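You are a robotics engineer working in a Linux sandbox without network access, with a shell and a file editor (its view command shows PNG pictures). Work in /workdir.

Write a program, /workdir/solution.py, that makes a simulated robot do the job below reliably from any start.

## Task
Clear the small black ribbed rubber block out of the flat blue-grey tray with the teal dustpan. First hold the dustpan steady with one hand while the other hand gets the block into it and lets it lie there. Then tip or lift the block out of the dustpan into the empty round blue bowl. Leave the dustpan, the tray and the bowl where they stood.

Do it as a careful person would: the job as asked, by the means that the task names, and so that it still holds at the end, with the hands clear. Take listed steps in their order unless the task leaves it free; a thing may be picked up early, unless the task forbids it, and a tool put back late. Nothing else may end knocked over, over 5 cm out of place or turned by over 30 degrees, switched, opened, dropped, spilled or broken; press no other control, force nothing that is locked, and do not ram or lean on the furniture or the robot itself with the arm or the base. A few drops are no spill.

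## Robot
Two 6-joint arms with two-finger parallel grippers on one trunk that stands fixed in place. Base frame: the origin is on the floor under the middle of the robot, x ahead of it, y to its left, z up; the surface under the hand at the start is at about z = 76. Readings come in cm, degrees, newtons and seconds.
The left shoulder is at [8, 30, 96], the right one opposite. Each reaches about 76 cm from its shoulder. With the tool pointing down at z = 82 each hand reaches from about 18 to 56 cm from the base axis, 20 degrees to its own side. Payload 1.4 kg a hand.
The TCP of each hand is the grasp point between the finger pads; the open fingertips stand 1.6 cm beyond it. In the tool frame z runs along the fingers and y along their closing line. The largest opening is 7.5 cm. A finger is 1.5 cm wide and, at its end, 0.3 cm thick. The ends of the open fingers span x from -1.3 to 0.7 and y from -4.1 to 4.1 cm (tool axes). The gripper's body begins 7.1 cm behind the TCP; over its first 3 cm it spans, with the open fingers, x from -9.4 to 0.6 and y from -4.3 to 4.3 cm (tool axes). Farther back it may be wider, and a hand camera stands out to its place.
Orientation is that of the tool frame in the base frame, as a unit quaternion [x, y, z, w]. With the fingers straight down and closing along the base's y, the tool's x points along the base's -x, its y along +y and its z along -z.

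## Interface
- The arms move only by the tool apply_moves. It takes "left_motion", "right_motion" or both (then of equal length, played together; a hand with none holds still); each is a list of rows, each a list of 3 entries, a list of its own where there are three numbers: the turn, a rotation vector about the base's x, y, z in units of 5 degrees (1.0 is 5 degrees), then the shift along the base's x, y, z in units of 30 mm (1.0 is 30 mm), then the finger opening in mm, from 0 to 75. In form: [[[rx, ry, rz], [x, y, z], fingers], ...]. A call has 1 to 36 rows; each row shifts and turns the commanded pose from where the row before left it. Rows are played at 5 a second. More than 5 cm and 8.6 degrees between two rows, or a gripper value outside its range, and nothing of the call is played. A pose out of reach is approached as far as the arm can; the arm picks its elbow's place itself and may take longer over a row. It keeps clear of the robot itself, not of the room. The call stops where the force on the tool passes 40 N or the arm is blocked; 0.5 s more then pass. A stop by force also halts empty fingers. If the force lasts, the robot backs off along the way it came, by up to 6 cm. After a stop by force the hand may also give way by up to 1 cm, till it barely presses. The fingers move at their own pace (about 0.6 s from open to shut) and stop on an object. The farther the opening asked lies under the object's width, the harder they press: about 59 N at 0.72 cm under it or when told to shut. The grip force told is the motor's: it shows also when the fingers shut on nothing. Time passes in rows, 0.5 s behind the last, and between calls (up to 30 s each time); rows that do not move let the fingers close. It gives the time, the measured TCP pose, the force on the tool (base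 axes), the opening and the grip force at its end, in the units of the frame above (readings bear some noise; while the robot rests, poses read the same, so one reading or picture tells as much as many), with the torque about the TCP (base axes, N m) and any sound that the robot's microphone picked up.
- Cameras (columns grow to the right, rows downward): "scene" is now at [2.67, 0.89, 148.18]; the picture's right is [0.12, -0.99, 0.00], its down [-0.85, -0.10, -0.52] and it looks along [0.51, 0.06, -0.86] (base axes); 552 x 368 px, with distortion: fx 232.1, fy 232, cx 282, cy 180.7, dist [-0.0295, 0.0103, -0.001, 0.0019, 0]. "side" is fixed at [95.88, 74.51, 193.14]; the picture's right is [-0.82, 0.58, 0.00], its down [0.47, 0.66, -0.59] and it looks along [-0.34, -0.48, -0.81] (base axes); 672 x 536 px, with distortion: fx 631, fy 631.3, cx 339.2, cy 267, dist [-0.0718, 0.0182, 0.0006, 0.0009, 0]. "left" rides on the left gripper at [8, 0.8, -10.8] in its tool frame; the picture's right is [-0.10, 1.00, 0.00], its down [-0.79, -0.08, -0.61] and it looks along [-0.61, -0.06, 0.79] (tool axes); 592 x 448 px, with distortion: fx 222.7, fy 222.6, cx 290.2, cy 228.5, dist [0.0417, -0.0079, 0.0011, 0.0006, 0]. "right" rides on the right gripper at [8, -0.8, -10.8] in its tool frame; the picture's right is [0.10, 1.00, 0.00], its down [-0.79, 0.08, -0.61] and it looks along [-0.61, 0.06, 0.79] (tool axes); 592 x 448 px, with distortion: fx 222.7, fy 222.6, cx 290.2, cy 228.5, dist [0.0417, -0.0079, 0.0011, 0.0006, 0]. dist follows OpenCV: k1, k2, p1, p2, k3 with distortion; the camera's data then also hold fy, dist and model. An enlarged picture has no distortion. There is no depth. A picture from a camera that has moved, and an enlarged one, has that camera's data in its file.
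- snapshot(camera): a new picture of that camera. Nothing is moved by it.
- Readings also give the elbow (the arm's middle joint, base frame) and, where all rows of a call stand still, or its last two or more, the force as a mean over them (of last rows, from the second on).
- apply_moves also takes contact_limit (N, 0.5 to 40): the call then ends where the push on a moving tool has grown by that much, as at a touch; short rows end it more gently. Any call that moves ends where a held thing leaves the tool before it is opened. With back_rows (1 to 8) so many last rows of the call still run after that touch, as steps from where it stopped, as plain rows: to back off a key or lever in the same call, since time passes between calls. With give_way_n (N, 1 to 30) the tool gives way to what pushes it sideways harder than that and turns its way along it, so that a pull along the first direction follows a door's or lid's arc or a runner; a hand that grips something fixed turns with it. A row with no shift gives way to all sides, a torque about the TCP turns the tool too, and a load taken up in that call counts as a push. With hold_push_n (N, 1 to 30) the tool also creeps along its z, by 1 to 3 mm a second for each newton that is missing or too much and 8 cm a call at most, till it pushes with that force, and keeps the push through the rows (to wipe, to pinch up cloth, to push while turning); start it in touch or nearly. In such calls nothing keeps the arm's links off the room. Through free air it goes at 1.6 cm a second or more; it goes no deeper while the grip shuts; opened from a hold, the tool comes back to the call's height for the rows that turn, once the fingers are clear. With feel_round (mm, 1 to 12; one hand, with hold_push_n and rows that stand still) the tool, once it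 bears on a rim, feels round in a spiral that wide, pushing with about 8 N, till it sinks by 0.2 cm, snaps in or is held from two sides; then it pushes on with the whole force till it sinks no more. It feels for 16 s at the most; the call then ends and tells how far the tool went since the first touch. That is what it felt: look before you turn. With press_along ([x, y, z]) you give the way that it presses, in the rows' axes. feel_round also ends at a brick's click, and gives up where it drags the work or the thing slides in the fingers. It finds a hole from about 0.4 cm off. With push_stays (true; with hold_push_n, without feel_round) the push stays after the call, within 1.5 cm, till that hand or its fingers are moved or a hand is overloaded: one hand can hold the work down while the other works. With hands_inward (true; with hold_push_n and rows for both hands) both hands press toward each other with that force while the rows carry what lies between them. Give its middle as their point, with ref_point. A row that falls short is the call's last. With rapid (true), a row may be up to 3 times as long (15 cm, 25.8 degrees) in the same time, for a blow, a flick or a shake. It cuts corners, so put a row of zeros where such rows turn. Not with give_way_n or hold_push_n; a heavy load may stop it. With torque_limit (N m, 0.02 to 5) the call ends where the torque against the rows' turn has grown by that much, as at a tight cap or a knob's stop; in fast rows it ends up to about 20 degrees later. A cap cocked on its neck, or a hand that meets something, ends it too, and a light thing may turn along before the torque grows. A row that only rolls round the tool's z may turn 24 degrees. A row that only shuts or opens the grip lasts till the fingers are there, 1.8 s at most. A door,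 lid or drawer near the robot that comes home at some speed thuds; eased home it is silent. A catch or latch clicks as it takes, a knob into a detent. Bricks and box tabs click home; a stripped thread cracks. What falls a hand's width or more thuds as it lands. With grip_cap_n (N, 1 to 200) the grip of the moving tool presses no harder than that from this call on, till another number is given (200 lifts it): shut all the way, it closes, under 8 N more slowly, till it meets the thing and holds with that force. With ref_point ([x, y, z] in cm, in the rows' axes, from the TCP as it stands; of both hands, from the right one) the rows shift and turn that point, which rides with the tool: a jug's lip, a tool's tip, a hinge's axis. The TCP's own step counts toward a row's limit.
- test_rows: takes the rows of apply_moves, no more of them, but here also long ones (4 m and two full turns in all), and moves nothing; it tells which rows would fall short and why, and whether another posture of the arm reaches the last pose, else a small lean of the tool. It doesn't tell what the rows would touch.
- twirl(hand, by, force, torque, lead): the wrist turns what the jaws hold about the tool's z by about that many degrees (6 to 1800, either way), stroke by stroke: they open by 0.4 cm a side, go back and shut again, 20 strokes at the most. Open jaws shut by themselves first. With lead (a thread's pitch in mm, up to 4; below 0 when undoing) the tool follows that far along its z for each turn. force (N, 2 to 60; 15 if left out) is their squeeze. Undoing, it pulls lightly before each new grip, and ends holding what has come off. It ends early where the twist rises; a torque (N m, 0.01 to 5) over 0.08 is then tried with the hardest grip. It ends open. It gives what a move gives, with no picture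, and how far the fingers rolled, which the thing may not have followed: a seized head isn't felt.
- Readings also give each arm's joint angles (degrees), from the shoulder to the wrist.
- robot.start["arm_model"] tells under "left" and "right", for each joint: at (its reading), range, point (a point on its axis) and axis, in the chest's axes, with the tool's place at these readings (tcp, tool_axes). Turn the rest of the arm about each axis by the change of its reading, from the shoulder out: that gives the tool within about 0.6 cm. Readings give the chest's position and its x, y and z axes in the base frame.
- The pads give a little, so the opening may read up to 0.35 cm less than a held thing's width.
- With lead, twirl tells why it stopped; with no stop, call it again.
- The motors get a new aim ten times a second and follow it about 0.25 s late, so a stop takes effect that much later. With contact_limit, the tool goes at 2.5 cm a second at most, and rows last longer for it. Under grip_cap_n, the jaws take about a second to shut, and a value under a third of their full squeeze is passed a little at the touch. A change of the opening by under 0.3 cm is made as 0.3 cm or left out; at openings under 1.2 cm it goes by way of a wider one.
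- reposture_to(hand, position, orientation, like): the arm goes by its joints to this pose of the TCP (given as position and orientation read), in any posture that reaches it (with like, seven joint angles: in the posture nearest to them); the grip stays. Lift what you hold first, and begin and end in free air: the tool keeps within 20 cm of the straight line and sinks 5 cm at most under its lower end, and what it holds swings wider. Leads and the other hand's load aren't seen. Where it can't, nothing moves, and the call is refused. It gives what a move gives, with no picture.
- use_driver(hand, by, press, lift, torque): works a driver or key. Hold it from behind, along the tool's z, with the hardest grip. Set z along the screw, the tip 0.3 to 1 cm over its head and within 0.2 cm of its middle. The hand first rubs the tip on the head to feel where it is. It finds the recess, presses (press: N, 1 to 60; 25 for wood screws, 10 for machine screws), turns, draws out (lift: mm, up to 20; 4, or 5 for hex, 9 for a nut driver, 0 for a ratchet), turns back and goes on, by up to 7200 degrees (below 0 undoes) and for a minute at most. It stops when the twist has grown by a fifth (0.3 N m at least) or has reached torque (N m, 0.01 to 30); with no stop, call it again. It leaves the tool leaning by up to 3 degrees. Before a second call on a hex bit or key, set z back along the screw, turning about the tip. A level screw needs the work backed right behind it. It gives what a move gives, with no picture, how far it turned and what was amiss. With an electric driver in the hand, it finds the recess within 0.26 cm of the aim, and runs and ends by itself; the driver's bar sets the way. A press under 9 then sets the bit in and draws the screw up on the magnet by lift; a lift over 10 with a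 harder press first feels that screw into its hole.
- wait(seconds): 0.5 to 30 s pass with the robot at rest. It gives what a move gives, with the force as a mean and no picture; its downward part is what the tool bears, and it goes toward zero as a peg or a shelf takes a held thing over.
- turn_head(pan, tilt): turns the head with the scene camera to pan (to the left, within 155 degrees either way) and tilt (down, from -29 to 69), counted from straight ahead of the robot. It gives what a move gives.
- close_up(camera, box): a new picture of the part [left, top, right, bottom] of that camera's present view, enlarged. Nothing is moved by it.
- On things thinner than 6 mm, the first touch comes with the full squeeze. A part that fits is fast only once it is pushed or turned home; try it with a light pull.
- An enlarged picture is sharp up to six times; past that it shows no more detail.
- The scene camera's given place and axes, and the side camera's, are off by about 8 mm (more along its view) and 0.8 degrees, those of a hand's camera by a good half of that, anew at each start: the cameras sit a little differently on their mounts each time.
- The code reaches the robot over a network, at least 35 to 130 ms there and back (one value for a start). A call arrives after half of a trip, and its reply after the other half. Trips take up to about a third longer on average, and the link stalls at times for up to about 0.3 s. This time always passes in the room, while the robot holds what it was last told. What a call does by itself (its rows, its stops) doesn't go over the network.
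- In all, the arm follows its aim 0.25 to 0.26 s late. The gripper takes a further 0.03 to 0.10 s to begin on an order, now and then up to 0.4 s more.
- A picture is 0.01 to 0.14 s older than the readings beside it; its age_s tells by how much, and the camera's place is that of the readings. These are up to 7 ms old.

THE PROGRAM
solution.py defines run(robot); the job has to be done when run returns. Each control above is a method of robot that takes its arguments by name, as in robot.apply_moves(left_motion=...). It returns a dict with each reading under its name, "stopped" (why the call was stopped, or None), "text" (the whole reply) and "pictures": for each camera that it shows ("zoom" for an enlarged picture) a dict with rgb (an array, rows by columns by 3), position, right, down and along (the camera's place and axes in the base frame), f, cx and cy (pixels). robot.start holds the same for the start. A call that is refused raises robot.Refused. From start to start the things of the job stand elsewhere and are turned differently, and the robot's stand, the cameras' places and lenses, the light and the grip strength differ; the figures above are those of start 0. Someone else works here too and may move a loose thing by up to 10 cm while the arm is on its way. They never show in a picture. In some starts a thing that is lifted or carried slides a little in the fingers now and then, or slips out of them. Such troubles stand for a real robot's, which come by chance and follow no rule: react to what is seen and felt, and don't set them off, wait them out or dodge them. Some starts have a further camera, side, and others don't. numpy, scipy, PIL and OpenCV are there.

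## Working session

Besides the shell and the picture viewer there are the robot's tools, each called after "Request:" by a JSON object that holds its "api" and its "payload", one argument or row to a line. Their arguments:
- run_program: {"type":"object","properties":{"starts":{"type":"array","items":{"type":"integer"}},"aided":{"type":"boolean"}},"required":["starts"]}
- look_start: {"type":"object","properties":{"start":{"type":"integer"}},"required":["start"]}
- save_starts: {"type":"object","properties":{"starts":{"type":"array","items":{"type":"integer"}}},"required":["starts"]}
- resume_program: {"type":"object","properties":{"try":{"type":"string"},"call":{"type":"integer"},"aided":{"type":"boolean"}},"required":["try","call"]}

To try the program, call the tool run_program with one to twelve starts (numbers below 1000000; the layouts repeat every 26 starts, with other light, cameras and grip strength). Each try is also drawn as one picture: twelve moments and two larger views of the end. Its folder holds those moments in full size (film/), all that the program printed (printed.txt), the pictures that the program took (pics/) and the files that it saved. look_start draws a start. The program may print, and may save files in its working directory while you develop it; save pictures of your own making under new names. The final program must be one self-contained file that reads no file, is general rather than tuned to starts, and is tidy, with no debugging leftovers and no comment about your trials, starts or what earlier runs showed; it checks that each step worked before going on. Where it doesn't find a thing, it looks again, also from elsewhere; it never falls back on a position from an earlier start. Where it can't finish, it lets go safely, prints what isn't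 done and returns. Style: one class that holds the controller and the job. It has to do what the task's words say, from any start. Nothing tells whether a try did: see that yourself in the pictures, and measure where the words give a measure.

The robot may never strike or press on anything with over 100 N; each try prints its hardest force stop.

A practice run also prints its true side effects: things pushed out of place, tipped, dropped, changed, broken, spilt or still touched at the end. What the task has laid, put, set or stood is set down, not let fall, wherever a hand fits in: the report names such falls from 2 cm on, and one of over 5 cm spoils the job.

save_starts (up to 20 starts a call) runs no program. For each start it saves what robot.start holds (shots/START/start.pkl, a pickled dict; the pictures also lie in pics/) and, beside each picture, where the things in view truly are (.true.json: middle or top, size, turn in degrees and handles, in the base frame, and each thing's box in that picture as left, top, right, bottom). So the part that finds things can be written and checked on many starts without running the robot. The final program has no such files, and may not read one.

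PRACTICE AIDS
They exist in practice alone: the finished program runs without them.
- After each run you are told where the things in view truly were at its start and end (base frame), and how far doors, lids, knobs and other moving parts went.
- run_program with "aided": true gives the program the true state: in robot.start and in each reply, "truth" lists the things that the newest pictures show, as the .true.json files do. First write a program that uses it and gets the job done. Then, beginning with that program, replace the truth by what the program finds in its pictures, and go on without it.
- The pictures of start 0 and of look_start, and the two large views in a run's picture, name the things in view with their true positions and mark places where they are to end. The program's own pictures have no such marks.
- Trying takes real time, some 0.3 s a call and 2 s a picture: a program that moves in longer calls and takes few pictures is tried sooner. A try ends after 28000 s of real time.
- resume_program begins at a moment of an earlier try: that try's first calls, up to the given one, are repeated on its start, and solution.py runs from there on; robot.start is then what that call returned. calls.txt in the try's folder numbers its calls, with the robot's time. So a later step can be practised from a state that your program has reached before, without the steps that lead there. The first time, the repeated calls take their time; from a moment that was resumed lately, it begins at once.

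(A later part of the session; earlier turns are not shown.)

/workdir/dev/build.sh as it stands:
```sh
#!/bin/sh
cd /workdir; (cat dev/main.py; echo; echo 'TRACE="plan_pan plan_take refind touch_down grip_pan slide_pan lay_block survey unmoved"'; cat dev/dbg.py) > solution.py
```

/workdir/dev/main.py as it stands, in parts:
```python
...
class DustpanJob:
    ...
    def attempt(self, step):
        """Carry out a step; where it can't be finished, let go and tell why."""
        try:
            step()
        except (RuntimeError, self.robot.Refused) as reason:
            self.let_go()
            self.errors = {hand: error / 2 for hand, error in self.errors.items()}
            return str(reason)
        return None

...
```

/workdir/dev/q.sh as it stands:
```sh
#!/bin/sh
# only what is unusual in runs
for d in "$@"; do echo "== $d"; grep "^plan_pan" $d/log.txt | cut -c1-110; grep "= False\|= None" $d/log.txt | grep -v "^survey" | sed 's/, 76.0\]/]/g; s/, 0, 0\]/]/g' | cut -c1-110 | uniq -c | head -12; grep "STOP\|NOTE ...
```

View /workdir/runs/024_start2010/film.png

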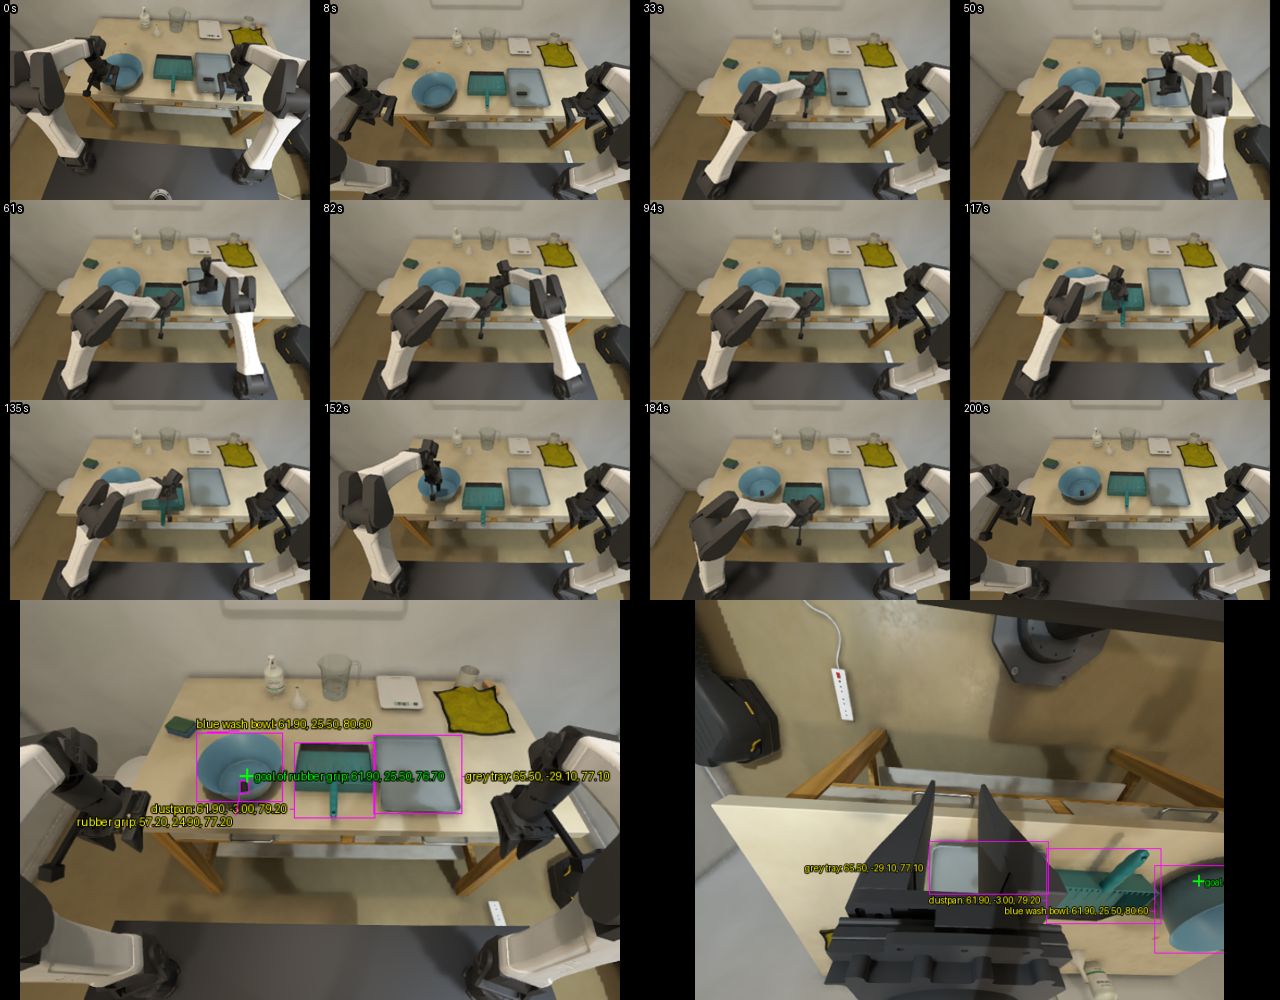

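```bash
cd /workdir; sed -n 1,22p runs/024_start2010/log.txt | cut -c1-200; echo ...; awk '/plan_take\(left/{c++} c==1' runs/024_start2010/log.txt | cut -c1-200
```

```text
    #1 t1.4 l n4 d[0.0, 0.0, 6.0]  -> [39.73, 29.89, 94.7] off[-0.1, -0.0, -0.7] F[-1.8, 0.6, -4.1] w7.5/0.0 
    #2 t3.4 l n7 d[-11.9, 10.1, 0.6]  -> [28.28, 40.05, 95.82] off[0.3, 0.0, -0.2] F[0.4, -1.0, 0.2] w7.5/0.0 
    #3 t4.8 r n4 d[0.0, 0.0, 6.0]  -> [39.42, -30.2, 93.77] off[-0.3, 0.1, -0.6] F[-0.7, 0.1, -1.7] w7.5/0.1 
    #4 t6.6 r n6 d[-11.7, -9.8, 1.7]  -> [27.96, -39.97, 95.96] off[-0.0, 0.0, -0.0] F[4.1, -0.7, 2.6] w7.5/0.0 
    #6 picture scene
    #7 picture scene
  things {'pan': '[60.5, -2.4, 76.0]@[-1, 0, 0]', 'bowl': '[55.2, 27.6, 76.0]@[90, 0, 0]', 'tray': '[62.9, -27.7, 76.0]@[179, 0, 0]', 'block': '[56.9, -23.7, 76.0]@[86, 0, 0]'}
survey(left (pan bowl tray block)) = None [0.2s]
plan_pan() = (G(c1.7 [48.5, -2.2, 80.8] y-1 p-25 r0) [-11.1, 4.0, 0.0] [3.0, -2.5, 1.3] 20) [2.0s]
    #8 t14.7 l n20 d[16.5, -42.1, -7.3]  -> [44.25, -1.96, 88.83] off[-0.2, 0.2, 0.1] F[-6.1, 6.8, -2.4] w5.5/0.1 
    #9 picture left
      fit pan ([63.2, -0.7, 74.8]@[2, 2, 2] 0.98)
refind(left pan [60.5, -2.4, 76.0]@[-1, 0, 0]) = [63.2, -0.7, 74.8]@[2, 2, 2] [0.1s]
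grip_pan(G(c1.7 [48.5, -2.2, 80.8] y-1 p-25 r0)) = False [0.2s]
    #10 t19.6 l n20 d[-16.5, 42.1, 7.3]  -> [28.36, 40.33, 95.96] off[0.4, 0.3, -0.0] F[2.4, 0.3, -0.4] w5.5/0.1 
    #11 picture scene
  things {'pan': '[60.6, -2.4, 76.0]@[-1, 0, 0]', 'bowl': '[59.6, 25.4, 76.0]@[14, 0, 0]', 'tray': '[62.9, -27.7, 76.0]@[179, 0, 0]', 'block': '[56.9, -23.6, 76.0]@[86, 0, 0]'}
survey(left (pan bowl tray block)) = None [0.2s]
plan_pan() = (G(c3.1 [51.7, -2.2, 80.5] y-1 p-40 r0) [-10.9, 2.0, 0.0] [3.0, -2.5, 1.3] 20) [1.5s]
    #12 t26.0 l n20 d[17.8, -42.2, -9.0]  -> [45.77, -2.1, 87.23] off[-0.1, 0.1, 0.2] F[0.7, 0.4, 0.6] w5.5/0.0 
    #13 picture left
      fit pan ([63.4, -0.9, 74.7]@[2, 3, 2] 0.99)
...
plan_take(left (bowl . . 7.00)) = (G(c9.9 [53.3, -1.5, 77.3] y6 p-20 r-20) 4.60) [3.5s]
    #71 t110.1 l n20 d[21.7, -39.1, -11.0]  -> [49.9, 1.3, 85.39] off[0.2, 0.4, 0.4] F[3.1, -1.7, 1.1] w4.6/0.1 
    #72 picture left
      fit pan ([52.0, 0.4, 75.0]@[2, 4, 2] 0.97)
refind(left block [54.5, -1.4, 76.0]@[6, 0, 0]) = [56.5, -0.8, 74.7]@[9, 0, 0] [0.4s]
    #73 t111.8 l n3 d[2.9, -0.8, -4.4]  -> [52.38, -0.02, 81.09] off[-0.2, -0.1, 0.5] F[-9.2, 4.6, 1.0] w4.6/0.0 
    #74 picture left
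      fit pan ([52.8, 0.4, 74.6]@[3, -2, 3] 0.90)
refind(left block [56.5, -0.8, 74.7]@[9, 0, 0]) = [56.9, -0.9, 74.8]@[13, 0, 0] [0.6s]
    #75 t113.4 l n2 d[2.5, 0.2, -0.8]  -> [54.84, -0.11, 80.45] off[-0.2, -0.3, 0.6] F[-9.0, 4.3, 0.8] w4.6/0.0 
    #76 t114.2 l n1 d[0.1, 0.0, -0.6]  -> [54.97, -0.12, 80.06] off[-0.1, -0.4, 0.9] F[-1.3, 1.6, 1.8] w4.6/0.0 
    #77 t115.0 l n1 d[0.0, -0.2, -0.6]  -> [54.89, -0.14, 79.16] off[-0.3, -0.2, 0.6] F[-4.1, 2.1, 2.1] w4.6/0.1 
    #78 t115.8 l n1 d[0.0, -0.2, -0.6]  -> [54.93, -0.19, 78.55] off[-0.3, -0.0, 0.5] F[-4.6, 2.3, 1.2] w4.6/0.0 
    #79 t116.6 l n1 d[0.0, -0.2, -0.6]  -> [55.08, -0.33, 78.08] off[-0.2, 0.1, 0.7] F[-1.2, 1.7, 2.4] w4.6/0.1 
    #80 t117.3 l n1 d[0.0, -0.2, -0.6]  -> [55.34, -0.69, 78.04] off[0.0, -0.1, 1.2] F[-11.0, 6.2, 3.2] w4.6/0.0 
    #81 t118.1 l n1 d[0.0, -0.2, -0.6]  -> [55.8, -0.93, 78.04] off[0.4, -0.1, 1.8] F[-6.0, 3.3, 4.6] w4.6/0.1 
    #82 t118.9 l n1 d[-0.0, 0.2, 0.5]  -> [55.8, -0.91, 78.07] off[0.5, -0.3, 1.4] F[0.7, 1.5, 3.3] w4.6/0.1 
touch_down(left [55.2, -1.1, 76.7]@[-160, 19, -159]) = True [0.0s]
    #83 t120.3 l n3 d[0.0, 0.0, 0.0] {'grip_cap_n': 200} -> [56.27, -1.36, 78.42] off[1.0, -0.7, 1.7] F[3.2, -1.6, 3.9] w0.0/39.9 
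    #84 t121.7 l n3 d[0.0, 0.0, 0.0]  -> [55.89, -1.14, 77.89] off[0.6, -0.5, 1.2] F[0.2, 0.5, 1.5] w3.19/0.3 
    #85 t123.5 l n6 d[-2.6, 1.4, 8.7]  -> [52.79, 0.66, 84.9] off[0.1, -0.2, -0.5] F[5.8, -2.9, -0.9] w3.19/0.0 
    #86 t128.1 l n20 d[-24.7, 39.2, 10.6]  -> [27.94, 40.23, 95.77] off[-0.1, 0.2, -0.2] F[0.7, -0.9, -0.2] w3.19/0.1 
    #87 picture scene
  things {'pan': '[50.1, -0.0, 76.0]@[-1, 0, 0]', 'bowl': '[59.6, 25.4, 76.0]@[14, 0, 0]', 'block': '[55.1, -2.9, 76.0]@[10, 0, 0]'}
survey(left (pan bowl block)) = None [0.2s]
```

```bash
cd /workdir; python - <<'E'
import re
p='dev/main.py'; s=open(p).read()
def rep(a,b):
    global s
    assert s.count(a)==1,(s.count(a),a); s=s.replace(a,b)
s=re.sub(r'\bstarts\b','guesses',s)
rep('''        """Carry out a step; where it can't be finished, let go and tell why."""''','''        """Carry out a step; where it can't be finished, let go, trust the hands' errors less, and tell why."""''')
open(p,'w').write(s)
E
awk 'length>120{print FILENAME": "FNR": "length}' dev/main.py; python -m pyflakes dev/main.py 2>&1 | head; python -c "import ast;ast.parse(open('dev/main.py').read())"; grep -n "guesses" dev/main.py; grep -n "open(\|truth\|print(" dev/main.py; cp dev/main.py dev/main_v7.py; cp dev/main.py solution.py; diff dev/main_v6.py solution.py; python -c "print([(n,n%26) for n in range(3001,3013)])"
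```

```text
python3.13: No module named pyflakes
643:    def fit(self, view, name, guesses, mask):
667:        start = min(guesses, key=lambda pose: np.abs(self.draw(view, parts, pose, 0.5) * visible - seen).sum())
747:                guesses = [standing(*guess[:2, 3], yaw_of(guess) + turn) for turn in turns[name]]
748:                pose, quality = self.fit(view, name, guesses, patch)
758:        guesses = [shifted(expected, shift) for shift in grid(*[np.arange(-9, 10, 3)] * 2, [0])]
762:        pose, quality = self.fit(view, name, guesses, mask)
1029:            print(f"Not done: the block is not in the bowl: {trouble}.")
1032:            print(f"Not done: the dustpan is not back where it stood: {trouble}.")
34c34
< TRUNK_FRONT = 21.0              # the hand cameras stay ahead of this
---
> TRUNK_FRONT = 18.0              # the hand cameras stay ahead of this
221,222c221,222
<     def joints(self, hand, poses):
<         """The arm's angles at tool poses, and whether it reaches them with some room to spare."""
---
>     def joints(self, hand, poses, spare=1.0):
>         """The arm's angles at tool poses, and whether it reaches them with this share of the usual room to spare."""
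237,239c237,239
<         reached = ((span > 15) & (span < upper + lower - 1.6) & (np.abs(wrist) < 82)
<                    & (np.abs(angles[..., 4]) < 78) & (np.abs(angles[..., 5]) < 106)
<                    & (placed(poses, HAND_CAMERA)[..., 0] > TRUNK_FRONT))
---
>         reached = ((span > 15) & (span < upper + lower - 1.6 * spare) & (np.abs(wrist) < 88 - 6 * spare)
>                    & (np.abs(angles[..., 4]) < 88 - 10 * spare) & (np.abs(angles[..., 5]) < 118 - 12 * spare)
>                    & (placed(poses, HAND_CAMERA)[..., 0] > TRUNK_FRONT + 3 * spare))
284c284,286
<         joints, reached = self.joints(hand, shifted(poses, self.errors[hand]))
---
>         corrected = shifted(poses, self.errors[hand])
>         joints, reached = self.joints(hand, corrected)
>         reached &= self.joints(hand, backed(corrected, NEAR, rise))[1]
641c643
<     def fit(self, view, name, starts, mask):
---
>     def fit(self, view, name, guesses, mask):
665c667
<         start = min(starts, key=lambda pose: np.abs(self.draw(view, parts, pose, 0.5) * visible - seen).sum())
---
>         start = min(guesses, key=lambda pose: np.abs(self.draw(view, parts, pose, 0.5) * visible - seen).sum())
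745,746c747,748
<                 starts = [standing(*guess[:2, 3], yaw_of(guess) + turn) for turn in turns[name]]
<                 pose, quality = self.fit(view, name, starts, patch)
---
>                 guesses = [standing(*guess[:2, 3], yaw_of(guess) + turn) for turn in turns[name]]
>                 pose, quality = self.fit(view, name, guesses, patch)
756c758
<         starts = [shifted(expected, shift) for shift in grid(*[np.arange(-9, 10, 3)] * 2, [0])]
---
>         guesses = [shifted(expected, shift) for shift in grid(*[np.arange(-9, 10, 3)] * 2, [0])]
760c762
<         pose, quality = self.fit(view, name, starts, mask)
---
>         pose, quality = self.fit(view, name, guesses, mask)
831,832c833,834
<         Gives the corrected pose; or None if the way is blocked or the thing may have been moved. A thing that
<         the hand sees twice at the same place has not: then it is the hand's reading that is off.
---
>         Gives the corrected pose; or None if that is out of reach, the way is blocked or the thing may have been
>         moved. A thing that the hand sees twice at the same place has not: then it is the hand's reading that is off.
844,845c846
<             if not alike(seen, expected, 7.0 if earlier is not None and alike(seen, earlier, 2.0) else 3.0):
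<                 return None
---
>             trusted = alike(seen, expected, 7.0 if earlier is not None and alike(seen, earlier, 2.0) else 3.0)
847c848,851
<         self.errors[hand] = (pose - planned)[:3, 3]
---
>             if trusted or alike(seen, self.things[name], 4.5):
>                 self.errors[hand] = (pose - planned)[:3, 3]
>             if not (trusted and self.joints(hand, np.array([pose, backed(pose, NEAR, rise)]), spare=0.3)[1].all()):
>                 return None
1007c1011
<         """Carry out a step; where it can't be finished, let go and tell why."""
---
>         """Carry out a step; where it can't be finished, let go, trust the hands' errors less, and tell why."""
1011a1016
>             self.errors = {hand: error / 2 for hand, error in self.errors.items()}
[(3001, 11), (3002, 12), (3003, 13), (3004, 14), (3005, 15), (3006, 16), (3007, 17), (3008, 18), (3009, 19), (3010, 20), (3011, 21), (3012, 22)]
```

Request:
{"api": "run_program", "payload": {
  "starts": [3001,3002,3003,3004,3005,3006,3007,3008,3009,3010,3011,3012]
}}

```text
start 3001: the program ran to its end; ended at 162 s after 117 calls; force stops 0; side effects: none; picture: runs/025_start3001/film.png
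truly, at the start (base frame, cm): dustpan middle [57.4, -2.3, 79.2], turned 8.0 degrees; rubber grip middle [49.0, -30.0, 77.2], turned -90.0 degrees; dustpan top [61.1, -1.8, 76.5], turned 8.0 degrees; blue wash bowl middle [52.7, 28.7, 80.6], turned 8.0 degrees; grey tray middle [55.0, -34.0, 77.1], turned -90.0 degrees; left bench drawer middle [54.8, 18.0, 63.3], slid to 0.0 (shut 0.0, open 31.0); right bench drawer middle [54.8, -44.0, 63.3], slid to 0.0 (shut 0.0, open 31.0); sponge middle [75.0, 48.0, 77.6]
truly, at the end (base frame, cm): dustpan middle [57.1, -2.7, 79.2], turned 9.0 degrees; rubber grip middle [51.6, 34.6, 77.2], turned -13.0 degrees; dustpan top [60.8, -2.1, 76.5], turned 9.0 degrees; blue wash bowl middle [50.4, 34.0, 80.6], turned 8.0 degrees; grey tray middle [55.2, -34.0, 77.1], turned -90.0 degrees; right bench drawer middle [54.8, -44.0, 63.3], slid to 0.0 (shut 0.0, open 31.0)
truly, parts that move: left bench drawer slides from 0 (shut) to 310 (open) mm: 0 at the start, 0 to 0 on the way, 0 at the end; right bench drawer slides from 0 (shut) to 310 (open) mm: 0 at the start, 0 to 0 on the way, 0 at the end; kitchen scale tare button slides from 0 (shut) to 2 (open) mm: -0 at the start, -0 to -0 on the way, -0 at the end

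start 3002: the program ran to its end; ended at 138 s after 107 calls; force stops 1, the hardest at 40 N; side effects: none; picture: runs/025_start3002/film.png
truly, at the start (base frame, cm): dustpan middle [57.2, -8.0, 79.2], turned 0.0 degrees; rubber grip middle [54.0, -30.0, 77.2], turned -90.0 degrees; dustpan top [61.0, -8.0, 76.5], turned 0.0 degrees; blue wash bowl middle [50.7, 26.9, 80.6], turned -98.0 degrees; grey tray middle [60.0, -34.0, 77.1], turned -90.0 degrees; left bench drawer middle [59.8, 18.0, 63.3], slid to 0.0 (shut 0.0, open 31.0); right bench drawer middle [59.8, -44.0, 63.3], slid to 0.0 (shut 0.0, open 31.0)
truly, at the end (base frame, cm): dustpan middle [57.2, -7.4, 79.2], turned 0.0 degrees; rubber grip middle [47.9, 28.1, 77.2], turned -15.0 degrees; dustpan top [60.9, -7.4, 76.5], turned 0.0 degrees; blue wash bowl middle [52.2, 26.8, 80.6], turned -99.0 degrees; grey tray middle [59.6, -34.0, 77.1], turned -90.0 degrees
truly, parts that move: left bench drawer slides from 0 (shut) to 310 (open) mm: 0 at the start, 0 to 0 on the way, 0 at the end; right bench drawer slides from 0 (shut) to 310 (open) mm: 0 at the start, 0 to 0 on the way, 0 at the end; kitchen scale tare button slides from 0 (shut) to 2 (open) mm: -0 at the start, -0 to -0 on the way, -0 at the end

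start 3003: the program ran to its end; ended at 111 s after 87 calls; force stops 0; side effects: none; picture: runs/025_start3003/film.png
truly, at the start (base frame, cm): dustpan middle [47.2, 2.0, 79.2], turned 0.0 degrees; rubber grip middle [44.0, -20.0, 77.2], turned -90.0 degrees; dustpan top [51.0, 2.0, 76.5], turned 0.0 degrees; blue wash bowl middle [49.5, 35.8, 80.6], turned -92.0 degrees; grey tray middle [50.0, -24.0, 77.1], turned -90.0 degrees; left bench drawer middle [49.8, 28.0, 63.3], slid to 0.0 (shut 0.0, open 31.0); right bench drawer middle [49.8, -34.0, 63.3], slid to 0.0 (shut 0.0, open 31.0); sponge middle [70.0, 58.0, 77.6]
truly, at the end (base frame, cm): dustpan middle [47.4, 1.6, 79.2], turned 0.0 degrees; rubber grip middle [46.5, 37.5, 77.2], turned -15.0 degrees; dustpan top [51.2, 1.6, 76.5], turned 0.0 degrees; blue wash bowl middle [50.4, 35.9, 80.6], turned -93.0 degrees; grey tray middle [50.5, -24.0, 77.1], turned -90.0 degrees; right bench drawer middle [49.8, -34.0, 63.3], slid to 0.0 (shut 0.0, open 31.0); left bench drawer middle [49.8, 28.0, 63.3], slid to 0.0 (shut 0.0, open 31.0)
truly, parts that move: left bench drawer slides from 0 (shut) to 310 (open) mm: 0 at the start, 0 to 0 on the way, 0 at the end; right bench drawer slides from 0 (shut) to 310 (open) mm: 0 at the start, 0 to 0 on the way, 0 at the end; kitchen scale tare button slides from 0 (shut) to 2 (open) mm: -0 at the start, -0 to -0 on the way, -0 at the end

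start 3004: the program ran to its end; ended at 142 s after 103 calls; force stops 0; side effects: none; picture: runs/025_start3004/film.png
truly, at the start (base frame, cm): dustpan middle [52.2, -8.0, 79.2], turned 0.0 degrees; rubber grip middle [49.0, -30.0, 77.2], turned -90.0 degrees; dustpan top [56.0, -8.0, 76.5], turned 0.0 degrees; blue wash bowl middle [62.2, 26.2, 80.6], turned 81.0 degrees; grey tray middle [55.0, -34.0, 77.1], turned -90.0 degrees; left bench drawer middle [54.8, 18.0, 63.3], slid to 0.0 (shut 0.0, open 31.0); right bench drawer middle [54.8, -44.0, 63.3], slid to 0.0 (shut 0.0, open 31.0); sponge middle [75.0, 48.0, 77.6]
truly, at the end (base frame, cm): dustpan middle [52.1, -7.4, 79.2], turned 0.0 degrees; rubber grip middle [58.2, 26.0, 77.2], turned -1.0 degrees; dustpan top [55.9, -7.4, 76.5], turned 0.0 degrees; blue wash bowl middle [62.2, 26.2, 80.6], turned 81.0 degrees; grey tray middle [55.4, -34.0, 77.1], turned -90.0 degrees; right bench drawer middle [54.8, -44.0, 63.3], slid to 0.0 (shut 0.0, open 31.0)
truly, parts that move: left bench drawer slides from 0 (shut) to 310 (open) mm: 0 at the start, 0 to 0 on the way, 0 at the end; right bench drawer slides from 0 (shut) to 310 (open) mm: 0 at the start, 0 to 0 on the way, 0 at the end; kitchen scale tare button slides from 0 (shut) to 2 (open) mm: -0 at the start, -0 to -0 on the way, -0 at the end

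start 3005: the program ran to its end; ended at 129 s after 103 calls; force stops 0; side effects: none; picture: runs/025_start3005/film.png
truly, at the start (base frame, cm): dustpan middle [52.2, -3.0, 79.2], turned 0.0 degrees; rubber grip middle [49.0, -25.0, 77.2], turned -90.0 degrees; dustpan top [56.0, -3.0, 76.5], turned 0.0 degrees; blue wash bowl middle [55.3, 25.2, 80.6], turned -99.0 degrees; grey tray middle [55.0, -29.0, 77.1], turned -90.0 degrees; right bench drawer middle [54.8, -39.0, 63.3], slid to 0.0 (shut 0.0, open 31.0); left bench drawer middle [54.8, 23.0, 63.3], slid to 0.0 (shut 0.0, open 31.0); sponge middle [75.0, 53.0, 77.6]
truly, at the end (base frame, cm): dustpan middle [52.1, -3.0, 79.2], turned 0.0 degrees; rubber grip middle [53.4, 27.5, 77.2], turned -16.0 degrees; dustpan top [55.8, -3.1, 76.5], turned 0.0 degrees; blue wash bowl middle [56.5, 25.1, 80.6], turned -99.0 degrees; grey tray middle [55.3, -28.8, 77.1], turned -90.0 degrees; right bench drawer middle [54.8, -39.0, 63.3], slid to 0.0 (shut 0.0, open 31.0)
truly, parts that move: right bench drawer slides from 0 (shut) to 310 (open) mm: 0 at the start, 0 to 0 on the way, 0 at the end; left bench drawer slides from 0 (shut) to 310 (open) mm: 0 at the start, 0 to 0 on the way, 0 at the end; kitchen scale tare button slides from 0 (shut) to 2 (open) mm: -0 at the start, -0 to -0 on the way, -0 at the end

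start 3006: the program ran to its end; ended at 178 s after 123 calls; force stops 0; side effects: none; picture: runs/025_start3006/film.png
truly, at the start (base frame, cm): dustpan middle [52.2, -8.0, 79.2], turned 0.0 degrees; rubber grip middle [49.0, -30.0, 77.2], turned -90.0 degrees; dustpan top [56.0, -8.0, 76.5], turned 0.0 degrees; blue wash bowl middle [52.3, 24.1, 80.6], turned -2.0 degrees; grey tray middle [55.0, -34.0, 77.1], turned -90.0 degrees; left bench drawer middle [54.8, 18.0, 63.3], slid to 0.0 (shut 0.0, open 31.0); right bench drawer middle [54.8, -44.0, 63.3], slid to 0.0 (shut 0.0, open 31.0); sponge middle [75.0, 48.0, 77.6]
truly, at the end (base frame, cm): dustpan middle [52.2, -8.6, 79.2], turned 0.0 degrees; rubber grip middle [50.2, 28.4, 77.2], turned -43.0 degrees; dustpan top [56.0, -8.6, 76.5], turned 0.0 degrees; blue wash bowl middle [52.6, 24.4, 80.6], turned -3.0 degrees; grey tray middle [55.9, -33.9, 77.1], turned -90.0 degrees; right bench drawer middle [54.8, -44.0, 63.3], slid to 0.0 (shut 0.0, open 31.0)
truly, parts that move: left bench drawer slides from 0 (shut) to 310 (open) mm: 0 at the start, 0 to 0 on the way, 0 at the end; right bench drawer slides from 0 (shut) to 310 (open) mm: 0 at the start, 0 to 0 on the way, 0 at the end; kitchen scale tare button slides from 0 (shut) to 2 (open) mm: -0 at the start, -0 to -0 on the way, -0 at the end

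start 3007: the program ran to its end; ended at 104 s after 89 calls; force stops 0; side effects: none; picture: runs/025_start3007/film.png
truly, at the start (base frame, cm): dustpan middle [47.2, -3.0, 79.2], turned 0.0 degrees; rubber grip middle [44.0, -25.0, 77.2], turned -90.0 degrees; dustpan top [51.0, -3.0, 76.5], turned 0.0 degrees; blue wash bowl middle [50.6, 25.0, 80.6], turned 177.0 degrees; grey tray middle [50.0, -29.0, 77.1], turned -90.0 degrees; left bench drawer middle [49.8, 23.0, 63.3], slid to 0.0 (shut 0.0, open 31.0); right bench drawer middle [49.8, -39.0, 63.3], slid to 0.0 (shut 0.0, open 31.0); sponge middle [70.0, 53.0, 77.6]
truly, at the end (base frame, cm): dustpan middle [47.5, -3.4, 79.2], turned 1.0 degrees; rubber grip middle [44.9, 26.3, 77.2], turned -152.0 degrees; dustpan top [51.3, -3.4, 76.5], turned 1.0 degrees; blue wash bowl middle [45.0, 26.8, 80.6], turned 177.0 degrees; grey tray middle [50.6, -29.1, 77.1], turned -90.0 degrees; right bench drawer middle [49.8, -39.0, 63.3], slid to 0.0 (shut 0.0, open 31.0); left bench drawer middle [49.8, 23.0, 63.3], slid to 0.0 (shut 0.0, open 31.0)
truly, parts that move: left bench drawer slides from 0 (shut) to 310 (open) mm: 0 at the start, 0 to 0 on the way, 0 at the end; right bench drawer slides from 0 (shut) to 310 (open) mm: 0 at the start, 0 to 0 on the way, 0 at the end; kitchen scale tare button slides from 0 (shut) to 2 (open) mm: -0 at the start, -0 to -0 on the way, -0 at the end

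start 3008: the program ran to its end; ended at 139 s after 106 calls; force stops 0; side effects: none; picture: runs/025_start3008/film.png
truly, at the start (base frame, cm): dustpan middle [52.2, -8.0, 79.2], turned 0.0 degrees; rubber grip middle [49.0, -30.0, 77.2], turned -90.0 degrees; dustpan top [56.0, -8.0, 76.5], turned 0.0 degrees; blue wash bowl middle [60.5, 22.7, 80.6], turned 25.0 degrees; grey tray middle [55.0, -34.0, 77.1], turned -90.0 degrees; left bench drawer middle [54.8, 18.0, 63.3], slid to 0.0 (shut 0.0, open 31.0); right bench drawer middle [54.8, -44.0, 63.3], slid to 0.0 (shut 0.0, open 31.0); sponge middle [75.0, 48.0, 77.6]
truly, at the end (base frame, cm): dustpan middle [52.6, -7.9, 79.2], turned 0.0 degrees; rubber grip middle [56.8, 24.6, 77.2], turned -34.0 degrees; dustpan top [56.3, -7.8, 76.5], turned 0.0 degrees; blue wash bowl middle [61.1, 22.6, 80.6], turned 25.0 degrees; grey tray middle [54.6, -33.9, 77.1], turned -90.0 degrees; right bench drawer middle [54.8, -44.0, 63.3], slid to 0.0 (shut 0.0, open 31.0)
truly, parts that move: left bench drawer slides from 0 (shut) to 310 (open) mm: 0 at the start, 0 to 0 on the way, 0 at the end; right bench drawer slides from 0 (shut) to 310 (open) mm: 0 at the start, 0 to 0 on the way, 0 at the end; kitchen scale tare button slides from 0 (shut) to 2 (open) mm: -0 at the start, -0 to -0 on the way, -0 at the end

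start 3009: the program ran to its end; ended at 148 s after 109 calls; force stops 0; side effects: none; picture: runs/025_start3009/film.png
truly, at the start (base frame, cm): dustpan middle [52.2, -3.0, 79.2], turned 0.0 degrees; rubber grip middle [49.0, -25.0, 77.2], turned -90.0 degrees; dustpan top [56.0, -3.0, 76.5], turned 0.0 degrees; blue wash bowl middle [50.3, 32.2, 80.6], turned -169.0 degrees; grey tray middle [55.0, -29.0, 77.1], turned -90.0 degrees; left bench drawer middle [54.8, 23.0, 63.3], slid to 0.0 (shut 0.0, open 31.0); right bench drawer middle [54.8, -39.0, 63.3], slid to 0.0 (shut 0.0, open 31.0); sponge middle [75.0, 53.0, 77.6]
truly, at the end (base frame, cm): dustpan middle [56.5, 5.7, 79.2], turned -1.0 degrees; rubber grip middle [49.2, 32.7, 77.2], turned -150.0 degrees; dustpan top [60.3, 5.7, 76.5], turned -1.0 degrees; blue wash bowl middle [50.3, 32.2, 80.6], turned -169.0 degrees; grey tray middle [55.6, -29.0, 77.1], turned -90.0 degrees; right bench drawer middle [54.8, -39.0, 63.3], slid to 0.0 (shut 0.0, open 31.0)
truly, parts that move: left bench drawer slides from 0 (shut) to 310 (open) mm: 0 at the start, 0 to 0 on the way, 0 at the end; right bench drawer slides from 0 (shut) to 310 (open) mm: 0 at the start, 0 to 0 on the way, 0 at the end; kitchen scale tare button slides from 0 (shut) to 2 (open) mm: -0 at the start, -0 to -0 on the way, -0 at the end

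start 3010: the program ran to its end; ended at 144 s after 109 calls; force stops 0; side effects: none; picture: runs/025_start3010/film.png
truly, at the start (base frame, cm): dustpan middle [52.2, -3.0, 79.2], turned 0.0 degrees; rubber grip middle [49.0, -25.0, 77.2], turned -90.0 degrees; dustpan top [56.0, -3.0, 76.5], turned 0.0 degrees; blue wash bowl middle [51.2, 30.6, 80.6], turned -180.0 degrees; grey tray middle [55.0, -29.0, 77.1], turned -90.0 degrees; left bench drawer middle [54.8, 23.0, 63.3], slid to 0.0 (shut 0.0, open 31.0); right bench drawer middle [54.8, -39.0, 63.3], slid to 0.0 (shut 0.0, open 31.0); sponge middle [75.0, 53.0, 77.6]
truly, at the end (base frame, cm): dustpan middle [51.9, -3.5, 79.2], turned 0.0 degrees; rubber grip middle [48.1, 31.6, 77.2], turned -16.0 degrees; dustpan top [55.7, -3.5, 76.5], turned 0.0 degrees; blue wash bowl middle [51.7, 30.6, 80.6], turned -180.0 degrees; grey tray middle [54.8, -28.9, 77.1], turned -90.0 degrees; right bench drawer middle [54.8, -39.0, 63.3], slid to 0.0 (shut 0.0, open 31.0)
truly, parts that move: left bench drawer slides from 0 (shut) to 310 (open) mm: 0 at the start, 0 to 0 on the way, 0 at the end; right bench drawer slides from 0 (shut) to 310 (open) mm: 0 at the start, 0 to 0 on the way, 0 at the end; kitchen scale tare button slides from 0 (shut) to 2 (open) mm: -0 at the start, -0 to -0 on the way, -0 at the end

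start 3011: the program ran to its end; ended at 132 s after 101 calls; force stops 0; side effects: none; picture: runs/025_start3011/film.png
truly, at the start (base frame, cm): dustpan middle [57.2, -8.0, 79.2], turned 0.0 degrees; rubber grip middle [54.0, -30.0, 77.2], turned -90.0 degrees; dustpan top [61.0, -8.0, 76.5], turned 0.0 degrees; blue wash bowl middle [49.9, 26.3, 80.6], turned -5.0 degrees; grey tray middle [60.0, -34.0, 77.1], turned -90.0 degrees; left bench drawer middle [59.8, 18.0, 63.3], slid to 0.0 (shut 0.0, open 31.0); right bench drawer middle [59.8, -44.0, 63.3], slid to 0.0 (shut 0.0, open 31.0)
truly, at the end (base frame, cm): dustpan middle [56.9, -8.4, 79.2], turned 0.0 degrees; rubber grip middle [53.1, 36.2, 77.2], turned -116.0 degrees; dustpan top [60.7, -8.4, 76.5], turned 0.0 degrees; blue wash bowl middle [51.6, 36.0, 80.6], turned -5.0 degrees; grey tray middle [60.3, -34.0, 77.1], turned -90.0 degrees
truly, parts that move: left bench drawer slides from 0 (shut) to 310 (open) mm: 0 at the start, 0 to 0 on the way, 0 at the end; right bench drawer slides from 0 (shut) to 310 (open) mm: 0 at the start, 0 to 0 on the way, 0 at the end; kitchen scale tare button slides from 0 (shut) to 2 (open) mm: -0 at the start, -0 to -0 on the way, -0 at the end

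start 3012: the program ran to its end; ended at 135 s after 103 calls; force stops 0; side effects: none; picture: runs/025_start3012/film.png
truly, at the start (base frame, cm): dustpan middle [57.2, -8.0, 79.2], turned 0.0 degrees; rubber grip middle [54.0, -30.0, 77.2], turned -90.0 degrees; dustpan top [61.0, -8.0, 76.5], turned 0.0 degrees; blue wash bowl middle [58.6, 20.6, 80.6], turned -96.0 degrees; grey tray middle [60.0, -34.0, 77.1], turned -90.0 degrees; left bench drawer middle [59.8, 18.0, 63.3], slid to 0.0 (shut 0.0, open 31.0); right bench drawer middle [59.8, -44.0, 63.3], slid to 0.0 (shut 0.0, open 31.0)
truly, at the end (base frame, cm): dustpan middle [56.7, -7.7, 79.2], turned 2.0 degrees; rubber grip middle [56.6, 23.3, 77.2], turned -26.0 degrees; dustpan top [60.5, -7.6, 76.5], turned 2.0 degrees; blue wash bowl middle [59.4, 20.5, 80.6], turned -96.0 degrees; grey tray middle [59.9, -34.0, 77.1], turned -90.0 degrees
truly, parts that move: left bench drawer slides from 0 (shut) to 310 (open) mm: 0 at the start, 0 to 0 on the way, 0 at the end; right bench drawer slides from 0 (shut) to 310 (open) mm: 0 at the start, 0 to 0 on the way, 0 at the end; kitchen scale tare button slides from 0 (shut) to 2 (open) mm: -0 at the start, -0 to -0 on the way, -0 at the end
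```

```bash
cd /workdir; wc -c runs/025_*/printed.txt; ls runs/025_start3002 runs/025_start3002/pics | head -60; cut -c1-200 runs/025_start3002/calls.txt | head -120
```

```text
0 runs/025_start3001/printed.txt
0 runs/025_start3002/printed.txt
0 runs/025_start3003/printed.txt
0 runs/025_start3004/printed.txt
0 runs/025_start3005/printed.txt
0 runs/025_start3006/printed.txt
0 runs/025_start3007/printed.txt
0 runs/025_start3008/printed.txt
0 runs/025_start3009/printed.txt
0 runs/025_start3010/printed.txt
0 runs/025_start3011/printed.txt
0 runs/025_start3012/printed.txt
0 total
runs/025_start3002:
calls.txt
film
film.png
pics
printed.txt
solution.py

runs/025_start3002/pics:
000_left.json
000_left.png
000_right.json
000_right.png
000_scene.json
000_scene.png
000_side.json
000_side.png
007_scene.json
007_scene.png
008_zoom.json
008_zoom.png
011_left.json
011_left.png
013_left.json
013_left.png
017_left.json
017_left.png
018_zoom.json
018_zoom.png
023_right.json
023_right.png
025_right.json
025_right.png
040_right.json
040_right.png
043_right.json
043_right.png
059_right.json
059_right.png
066_zoom.json
066_zoom.png
069_left.json
069_left.png
071_left.json
071_left.png
087_left.json
087_left.png
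089_left.json
089_left.png
091_zoom.json
091_zoom.png
102_zoom.json
102_zoom.png
106_left.json
106_left.png
108_zoom.json
108_zoom.png
111_left.json
111_left.png
113_left.json
1 1.4 s apply_moves
2 3.3 s apply_moves
3 4.7 s apply_moves
4 6.7 s apply_moves
5 7.8 s turn_head
6 8.0 s snapshot
7 8.1 s close_up
8 17.1 s apply_moves
9 17.2 s snapshot
10 18.3 s apply_moves
11 18.4 s snapshot
12 19.9 s apply_moves
13 22.7 s apply_moves
14 22.8 s snapshot
15 23.0 s close_up
16 26.6 s apply_moves
17 27.6 s apply_moves
18 31.6 s apply_moves
19 31.8 s snapshot
20 33.0 s apply_moves
21 33.1 s snapshot
22 34.4 s apply_moves
23 35.2 s apply_moves
24 36.1 s apply_moves
25 36.9 s apply_moves
26 37.7 s apply_moves
27 38.5 s apply_moves
28 39.3 s apply_moves
29 40.2 s apply_moves
30 41.0 s apply_moves
31 42.4 s apply_moves
32 44.2 s apply_moves
33 46.9 s apply_moves
34 47.0 s snapshot
35 48.1 s apply_moves
36 48.3 s snapshot
37 49.2 s apply_moves
38 50.0 s apply_moves
39 50.8 s apply_moves
40 51.6 s apply_moves
41 52.5 s apply_moves
42 53.3 s apply_moves
43 54.1 s apply_moves
44 54.9 s apply_moves
45 55.7 s apply_moves
46 56.5 s apply_moves
47 57.4 s apply_moves
48 58.8 s apply_moves
49 60.6 s apply_moves
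50 60.7 s snapshot
51 65.7 s apply_moves
52 67.1 s apply_moves
53 68.9 s apply_moves
54 73.2 s apply_moves
55 73.3 s close_up
56 79.8 s apply_moves
57 79.9 s snapshot
58 81.1 s apply_moves
59 81.2 s snapshot
60 82.3 s apply_moves
61 83.1 s apply_moves
62 84.0 s apply_moves
63 84.8 s apply_moves
64 85.6 s apply_moves
65 86.5 s apply_moves
66 87.2 s apply_moves
67 88.1 s apply_moves
68 88.9 s apply_moves
69 89.9 s apply_moves
70 91.8 s apply_moves
71 95.5 s apply_moves
72 95.6 s snapshot
73 96.7 s apply_moves
74 96.8 s snapshot
75 97.7 s apply_moves
76 97.8 s close_up
77 99.5 s apply_moves
78 100.3 s apply_moves
79 101.1 s apply_moves
80 101.9 s apply_moves
81 102.7 s apply_moves
82 103.5 s apply_moves
83 104.4 s apply_moves
84 105.2 s apply_moves
85 106.0 s apply_moves
86 106.1 s close_up
87 107.6 s apply_moves
88 110.0 s apply_moves
89 110.1 s snapshot
90 112.4 s apply_moves
91 112.5 s close_up
92 116.8 s apply_moves
93 117.0 s snapshot
94 118.1 s apply_moves
95 118.2 s snapshot
96 119.7 s apply_moves
97 120.5 s apply_moves
98 121.3 s apply_moves
99 124.2 s apply_moves
100 124.3 s snapshot
101 124.5 s close_up
102 127.8 s apply_moves
103 128.7 s apply_moves
104 130.5 s apply_moves
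105 132.4 s apply_moves
106 137.5 s apply_moves
107 137.6 s close_up
```

View /workdir/runs/025_start3002/film.png

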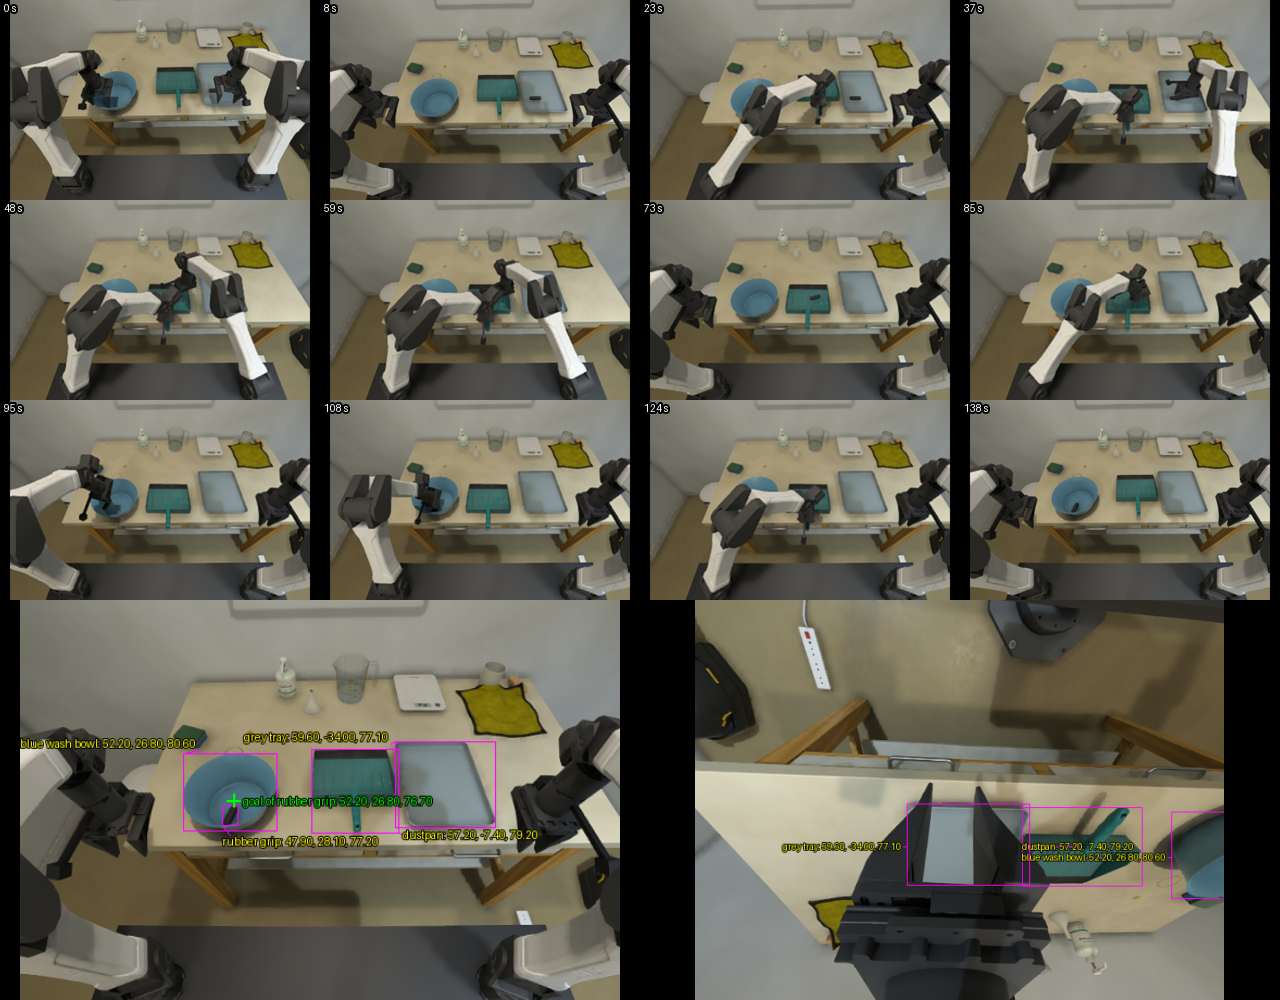

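```bash
cd /workdir; sh dev/build.sh
```

```text
(no output)
```

Request:
{"api": "run_program", "payload": {
  "starts": [3002]
}}

```text
start 3002: the program ran to its end; ended at 140 s after 106 calls; force stops 0; side effects: none; picture: runs/026_start3002/film.png
truly, at the start (base frame, cm): dustpan middle [57.2, -8.0, 79.2], turned 0.0 degrees; rubber grip middle [54.0, -30.0, 77.2], turned -90.0 degrees; dustpan top [61.0, -8.0, 76.5], turned 0.0 degrees; blue wash bowl middle [50.7, 26.9, 80.6], turned -98.0 degrees; grey tray middle [60.0, -34.0, 77.1], turned -90.0 degrees; left bench drawer middle [59.8, 18.0, 63.3], slid to 0.0 (shut 0.0, open 31.0); right bench drawer middle [59.8, -44.0, 63.3], slid to 0.0 (shut 0.0, open 31.0)
truly, at the end (base frame, cm): dustpan middle [57.0, -7.8, 79.2], turned 0.0 degrees; rubber grip middle [47.8, 28.4, 77.2], turned -13.0 degrees; dustpan top [60.8, -7.9, 76.5], turned 0.0 degrees; blue wash bowl middle [51.8, 26.8, 80.6], turned -98.0 degrees; grey tray middle [59.8, -34.0, 77.1], turned -90.0 degrees
truly, parts that move: left bench drawer slides from 0 (shut) to 310 (open) mm: 0 at the start, 0 to 0 on the way, 0 at the end; right bench drawer slides from 0 (shut) to 310 (open) mm: 0 at the start, 0 to 0 on the way, 0 at the end; kitchen scale tare button slides from 0 (shut) to 2 (open) mm: -0 at the start, -0 to -0 on the way, -0 at the end
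```

```bash
cd /workdir; cp dev/main.py solution.py; d=$(ls -d runs/*_start3002 | tail -1); sh dev/q.sh $d; awk '/plan_take\(left/{c++} c==1' $d/log.txt | cut -c1-330 | head -40
```

```text
== runs/026_start3002
plan_pan() = (G(c2.2 [44.4, -8.4, 80.8] y-0 p-20 r-8) [-8.6, 6.0, 0.0] [6.0, -5.0, 1.3] 120) [3.5s]
plan_take(left (bowl . . 7.00)) = (G(c6.9 [53.6, -7.1, 77.3] y290 p-30 r12) 4.60) [1.4s]
    #56 t80.6 l n22 d[22.5, -43.3, -11.4]  -> [50.4, -2.95, 84.74] off[-0.1, 0.3, 0.1] F[-5.1, 5.6, 0.8] w4.76/0.1 
    #57 picture left
      fit pan ([48.6, -2.7, 76.1]@[-3, 0, 0] 0.98)
refind(left block [53.6, -7.1, 76.0]@[110, 0, 0]) = [54.7, -7.4, 76.1]@[108, 0, 0] [0.2s]
    #58 t82.0 l n2 d[2.3, -1.8, -2.5]  -> [52.8, -5.13, 82.47] off[-0.0, -0.0, 0.4] F[-10.6, 8.4, -0.7] w4.76/0.1 
    #59 picture left
      fit pan ([48.6, -2.5, 76.2]@[-2, 0, 0] 0.98)
refind(left block [54.7, -7.4, 76.1]@[108, 0, 0]) = [54.7, -7.3, 76.2]@[108, 0, 0] [0.2s]
    #60 t83.2 l n2 d[0.9, -1.8, -1.1]  -> [53.81, -6.84, 81.55] off[0.1, 0.1, 0.5] F[-8.5, 7.4, 0.1] w4.76/0.2 
    #61 t84.0 l n1 d[0.1, 0.0, -0.6]  -> [53.85, -6.82, 81.0] off[-0.0, 0.1, 0.6] F[-5.3, 4.5, 0.2] w4.76/0.1 
    #62 t84.9 l n1 d[0.1, 0.0, -0.6]  -> [53.9, -6.74, 80.31] off[-0.1, 0.1, 0.5] F[-3.4, 3.2, 0.1] w4.76/0.1 
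    #63 t85.7 l n1 d[0.1, 0.0, -0.6]  -> [53.97, -6.83, 79.57] off[-0.1, -0.0, 0.4] F[-3.4, 2.7, 0.7] w4.76/0.0 
    #64 t86.7 l n1 d[0.1, 0.0, -0.6]  -> [54.35, -6.85, 79.19] off[0.1, -0.1, 0.6] F[0.1, 0.5, 0.7] w4.76/0.1 
    #65 t87.5 l n1 d[0.1, 0.0, -0.6]  -> [54.35, -6.87, 78.76] off[0.0, -0.1, 0.8] F[-5.6, 4.4, 1.8] w4.76/0.0 
    #66 t88.3 l n1 d[0.1, 0.0, -0.6]  -> [54.55, -6.96, 78.74] off[0.1, -0.3, 1.3] F[-7.4, 5.7, 1.7] w4.76/0.0 
    #67 t89.2 l n1 d[0.1, 0.0, -0.6]  -> [54.92, -7.21, 78.75] off[0.3, -0.6, 1.9] F[-1.2, 0.1, 2.4] w4.76/0.0 
    #68 t90.0 l n1 d[-0.2, -0.1, 0.8]  -> [54.95, -7.26, 78.8] off[0.5, -0.6, 1.2] F[4.8, -5.2, 2.8] w4.72/0.1 
touch_down(left [54.4, -6.8, 78.0]@[102, 29, 166]) = True [0.0s]
    #69 t91.4 l n3 d[0.0, 0.0, 0.0] {'grip_cap_n': 200} -> [54.98, -7.3, 78.91] off[0.6, -0.6, 1.3] F[5.9, -3.3, 3.1] w1.79/55.6 
    #70 t93.2 l n6 d[-2.1, 2.7, 8.5]  -> [52.37, -4.18, 85.42] off[0.0, -0.2, -0.7] F[7.2, -5.4, -0.6] w1.79/56.3 
plan_lay G(c3.0 [46.3, 26.6, 77.5] y345 p-25 r4)
    #71 t96.9 l n14 d[-10.1, 31.1, 6.2]  -> [42.64, 26.75, 92.23] off[0.3, -0.4, -0.1] F[2.0, -1.0, -0.4] w1.79/55.6 
    #72 picture left
      fit bowl ([50.7, 26.9, 75.9]@[122, 0, 1] 0.94)
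refind(left bowl [49.3, 25.4, 76.0]@[122, 0, 0]) = [50.7, 26.9, 75.9]@[122, 0, 1] [0.1s]
    #73 t98.1 l n2 d[2.4, 1.7, -2.7]  -> [44.34, 28.73, 89.51] off[-0.3, -0.1, -0.1] F[-6.0, -0.5, -0.8] w1.79/56.6 
    #74 picture left
      fit bowl ([50.7, 26.9, 75.8]@[122, 0, 1] 0.95)
refind(left bowl [50.7, 26.9, 75.9]@[122, 0, 1]) = [50.7, 26.9, 75.8]@[122, 0, 1] [0.1s]
    #75 t99.1 l n1 d[0.7, -0.3, -0.0]  -> [45.2, 28.57, 89.66] off[-0.2, 0.0, 0.0] F[-4.6, 0.8, -0.5] w1.79/55.9 
    #76 picture scene
      fit bowl ([49.4, 25.8, 76.0]@[122, 0, 0] 0.96)
unmoved((bowl)) = True [0.0s]
    #77 t100.9 l n5 d[1.9, -0.5, -8.8]  -> [47.54, 28.08, 81.3] off[0.3, 0.1, 0.5] F[0.0, 0.4, 1.7] w1.79/55.9 
    #78 t101.7 l n1 d[-0.3, -0.0, -0.6]  -> [47.25, 28.14, 80.76] off[0.3, 0.1, 0.5] F[-0.5, -0.5, 1.7] w1.79/56.1 
    #79 t102.5 l n1 d[0.0, 0.0, -0.6]  -> [47.18, 28.11, 80.0] off[0.2, 0.1, 0.4] F[-1.1, -0.2, 3.2] w1.79/55.6 
    #80 t103.5 l n1 d[0.0, 0.0, -0.6]  -> [47.22, 28.12, 79.47] off[0.3, 0.0, 0.5] F[-0.7, 0.3, 2.2] w1.79/55.4 
    #81 t104.3 l n1 d[0.0, 0.0, -0.6]  -> [47.25, 28.24, 78.88] off[0.3, 0.1, 0.5] F[-0.8, 0.2, 3.6] w1.79/55.8 
    #82 t105.2 l n1 d[0.0, 0.0, -0.6]  -> [47.37, 28.17, 78.62] off[0.4, 0.0, 0.8] F[-1.2, 0.1, 3.7] w1.79/56.6 
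```

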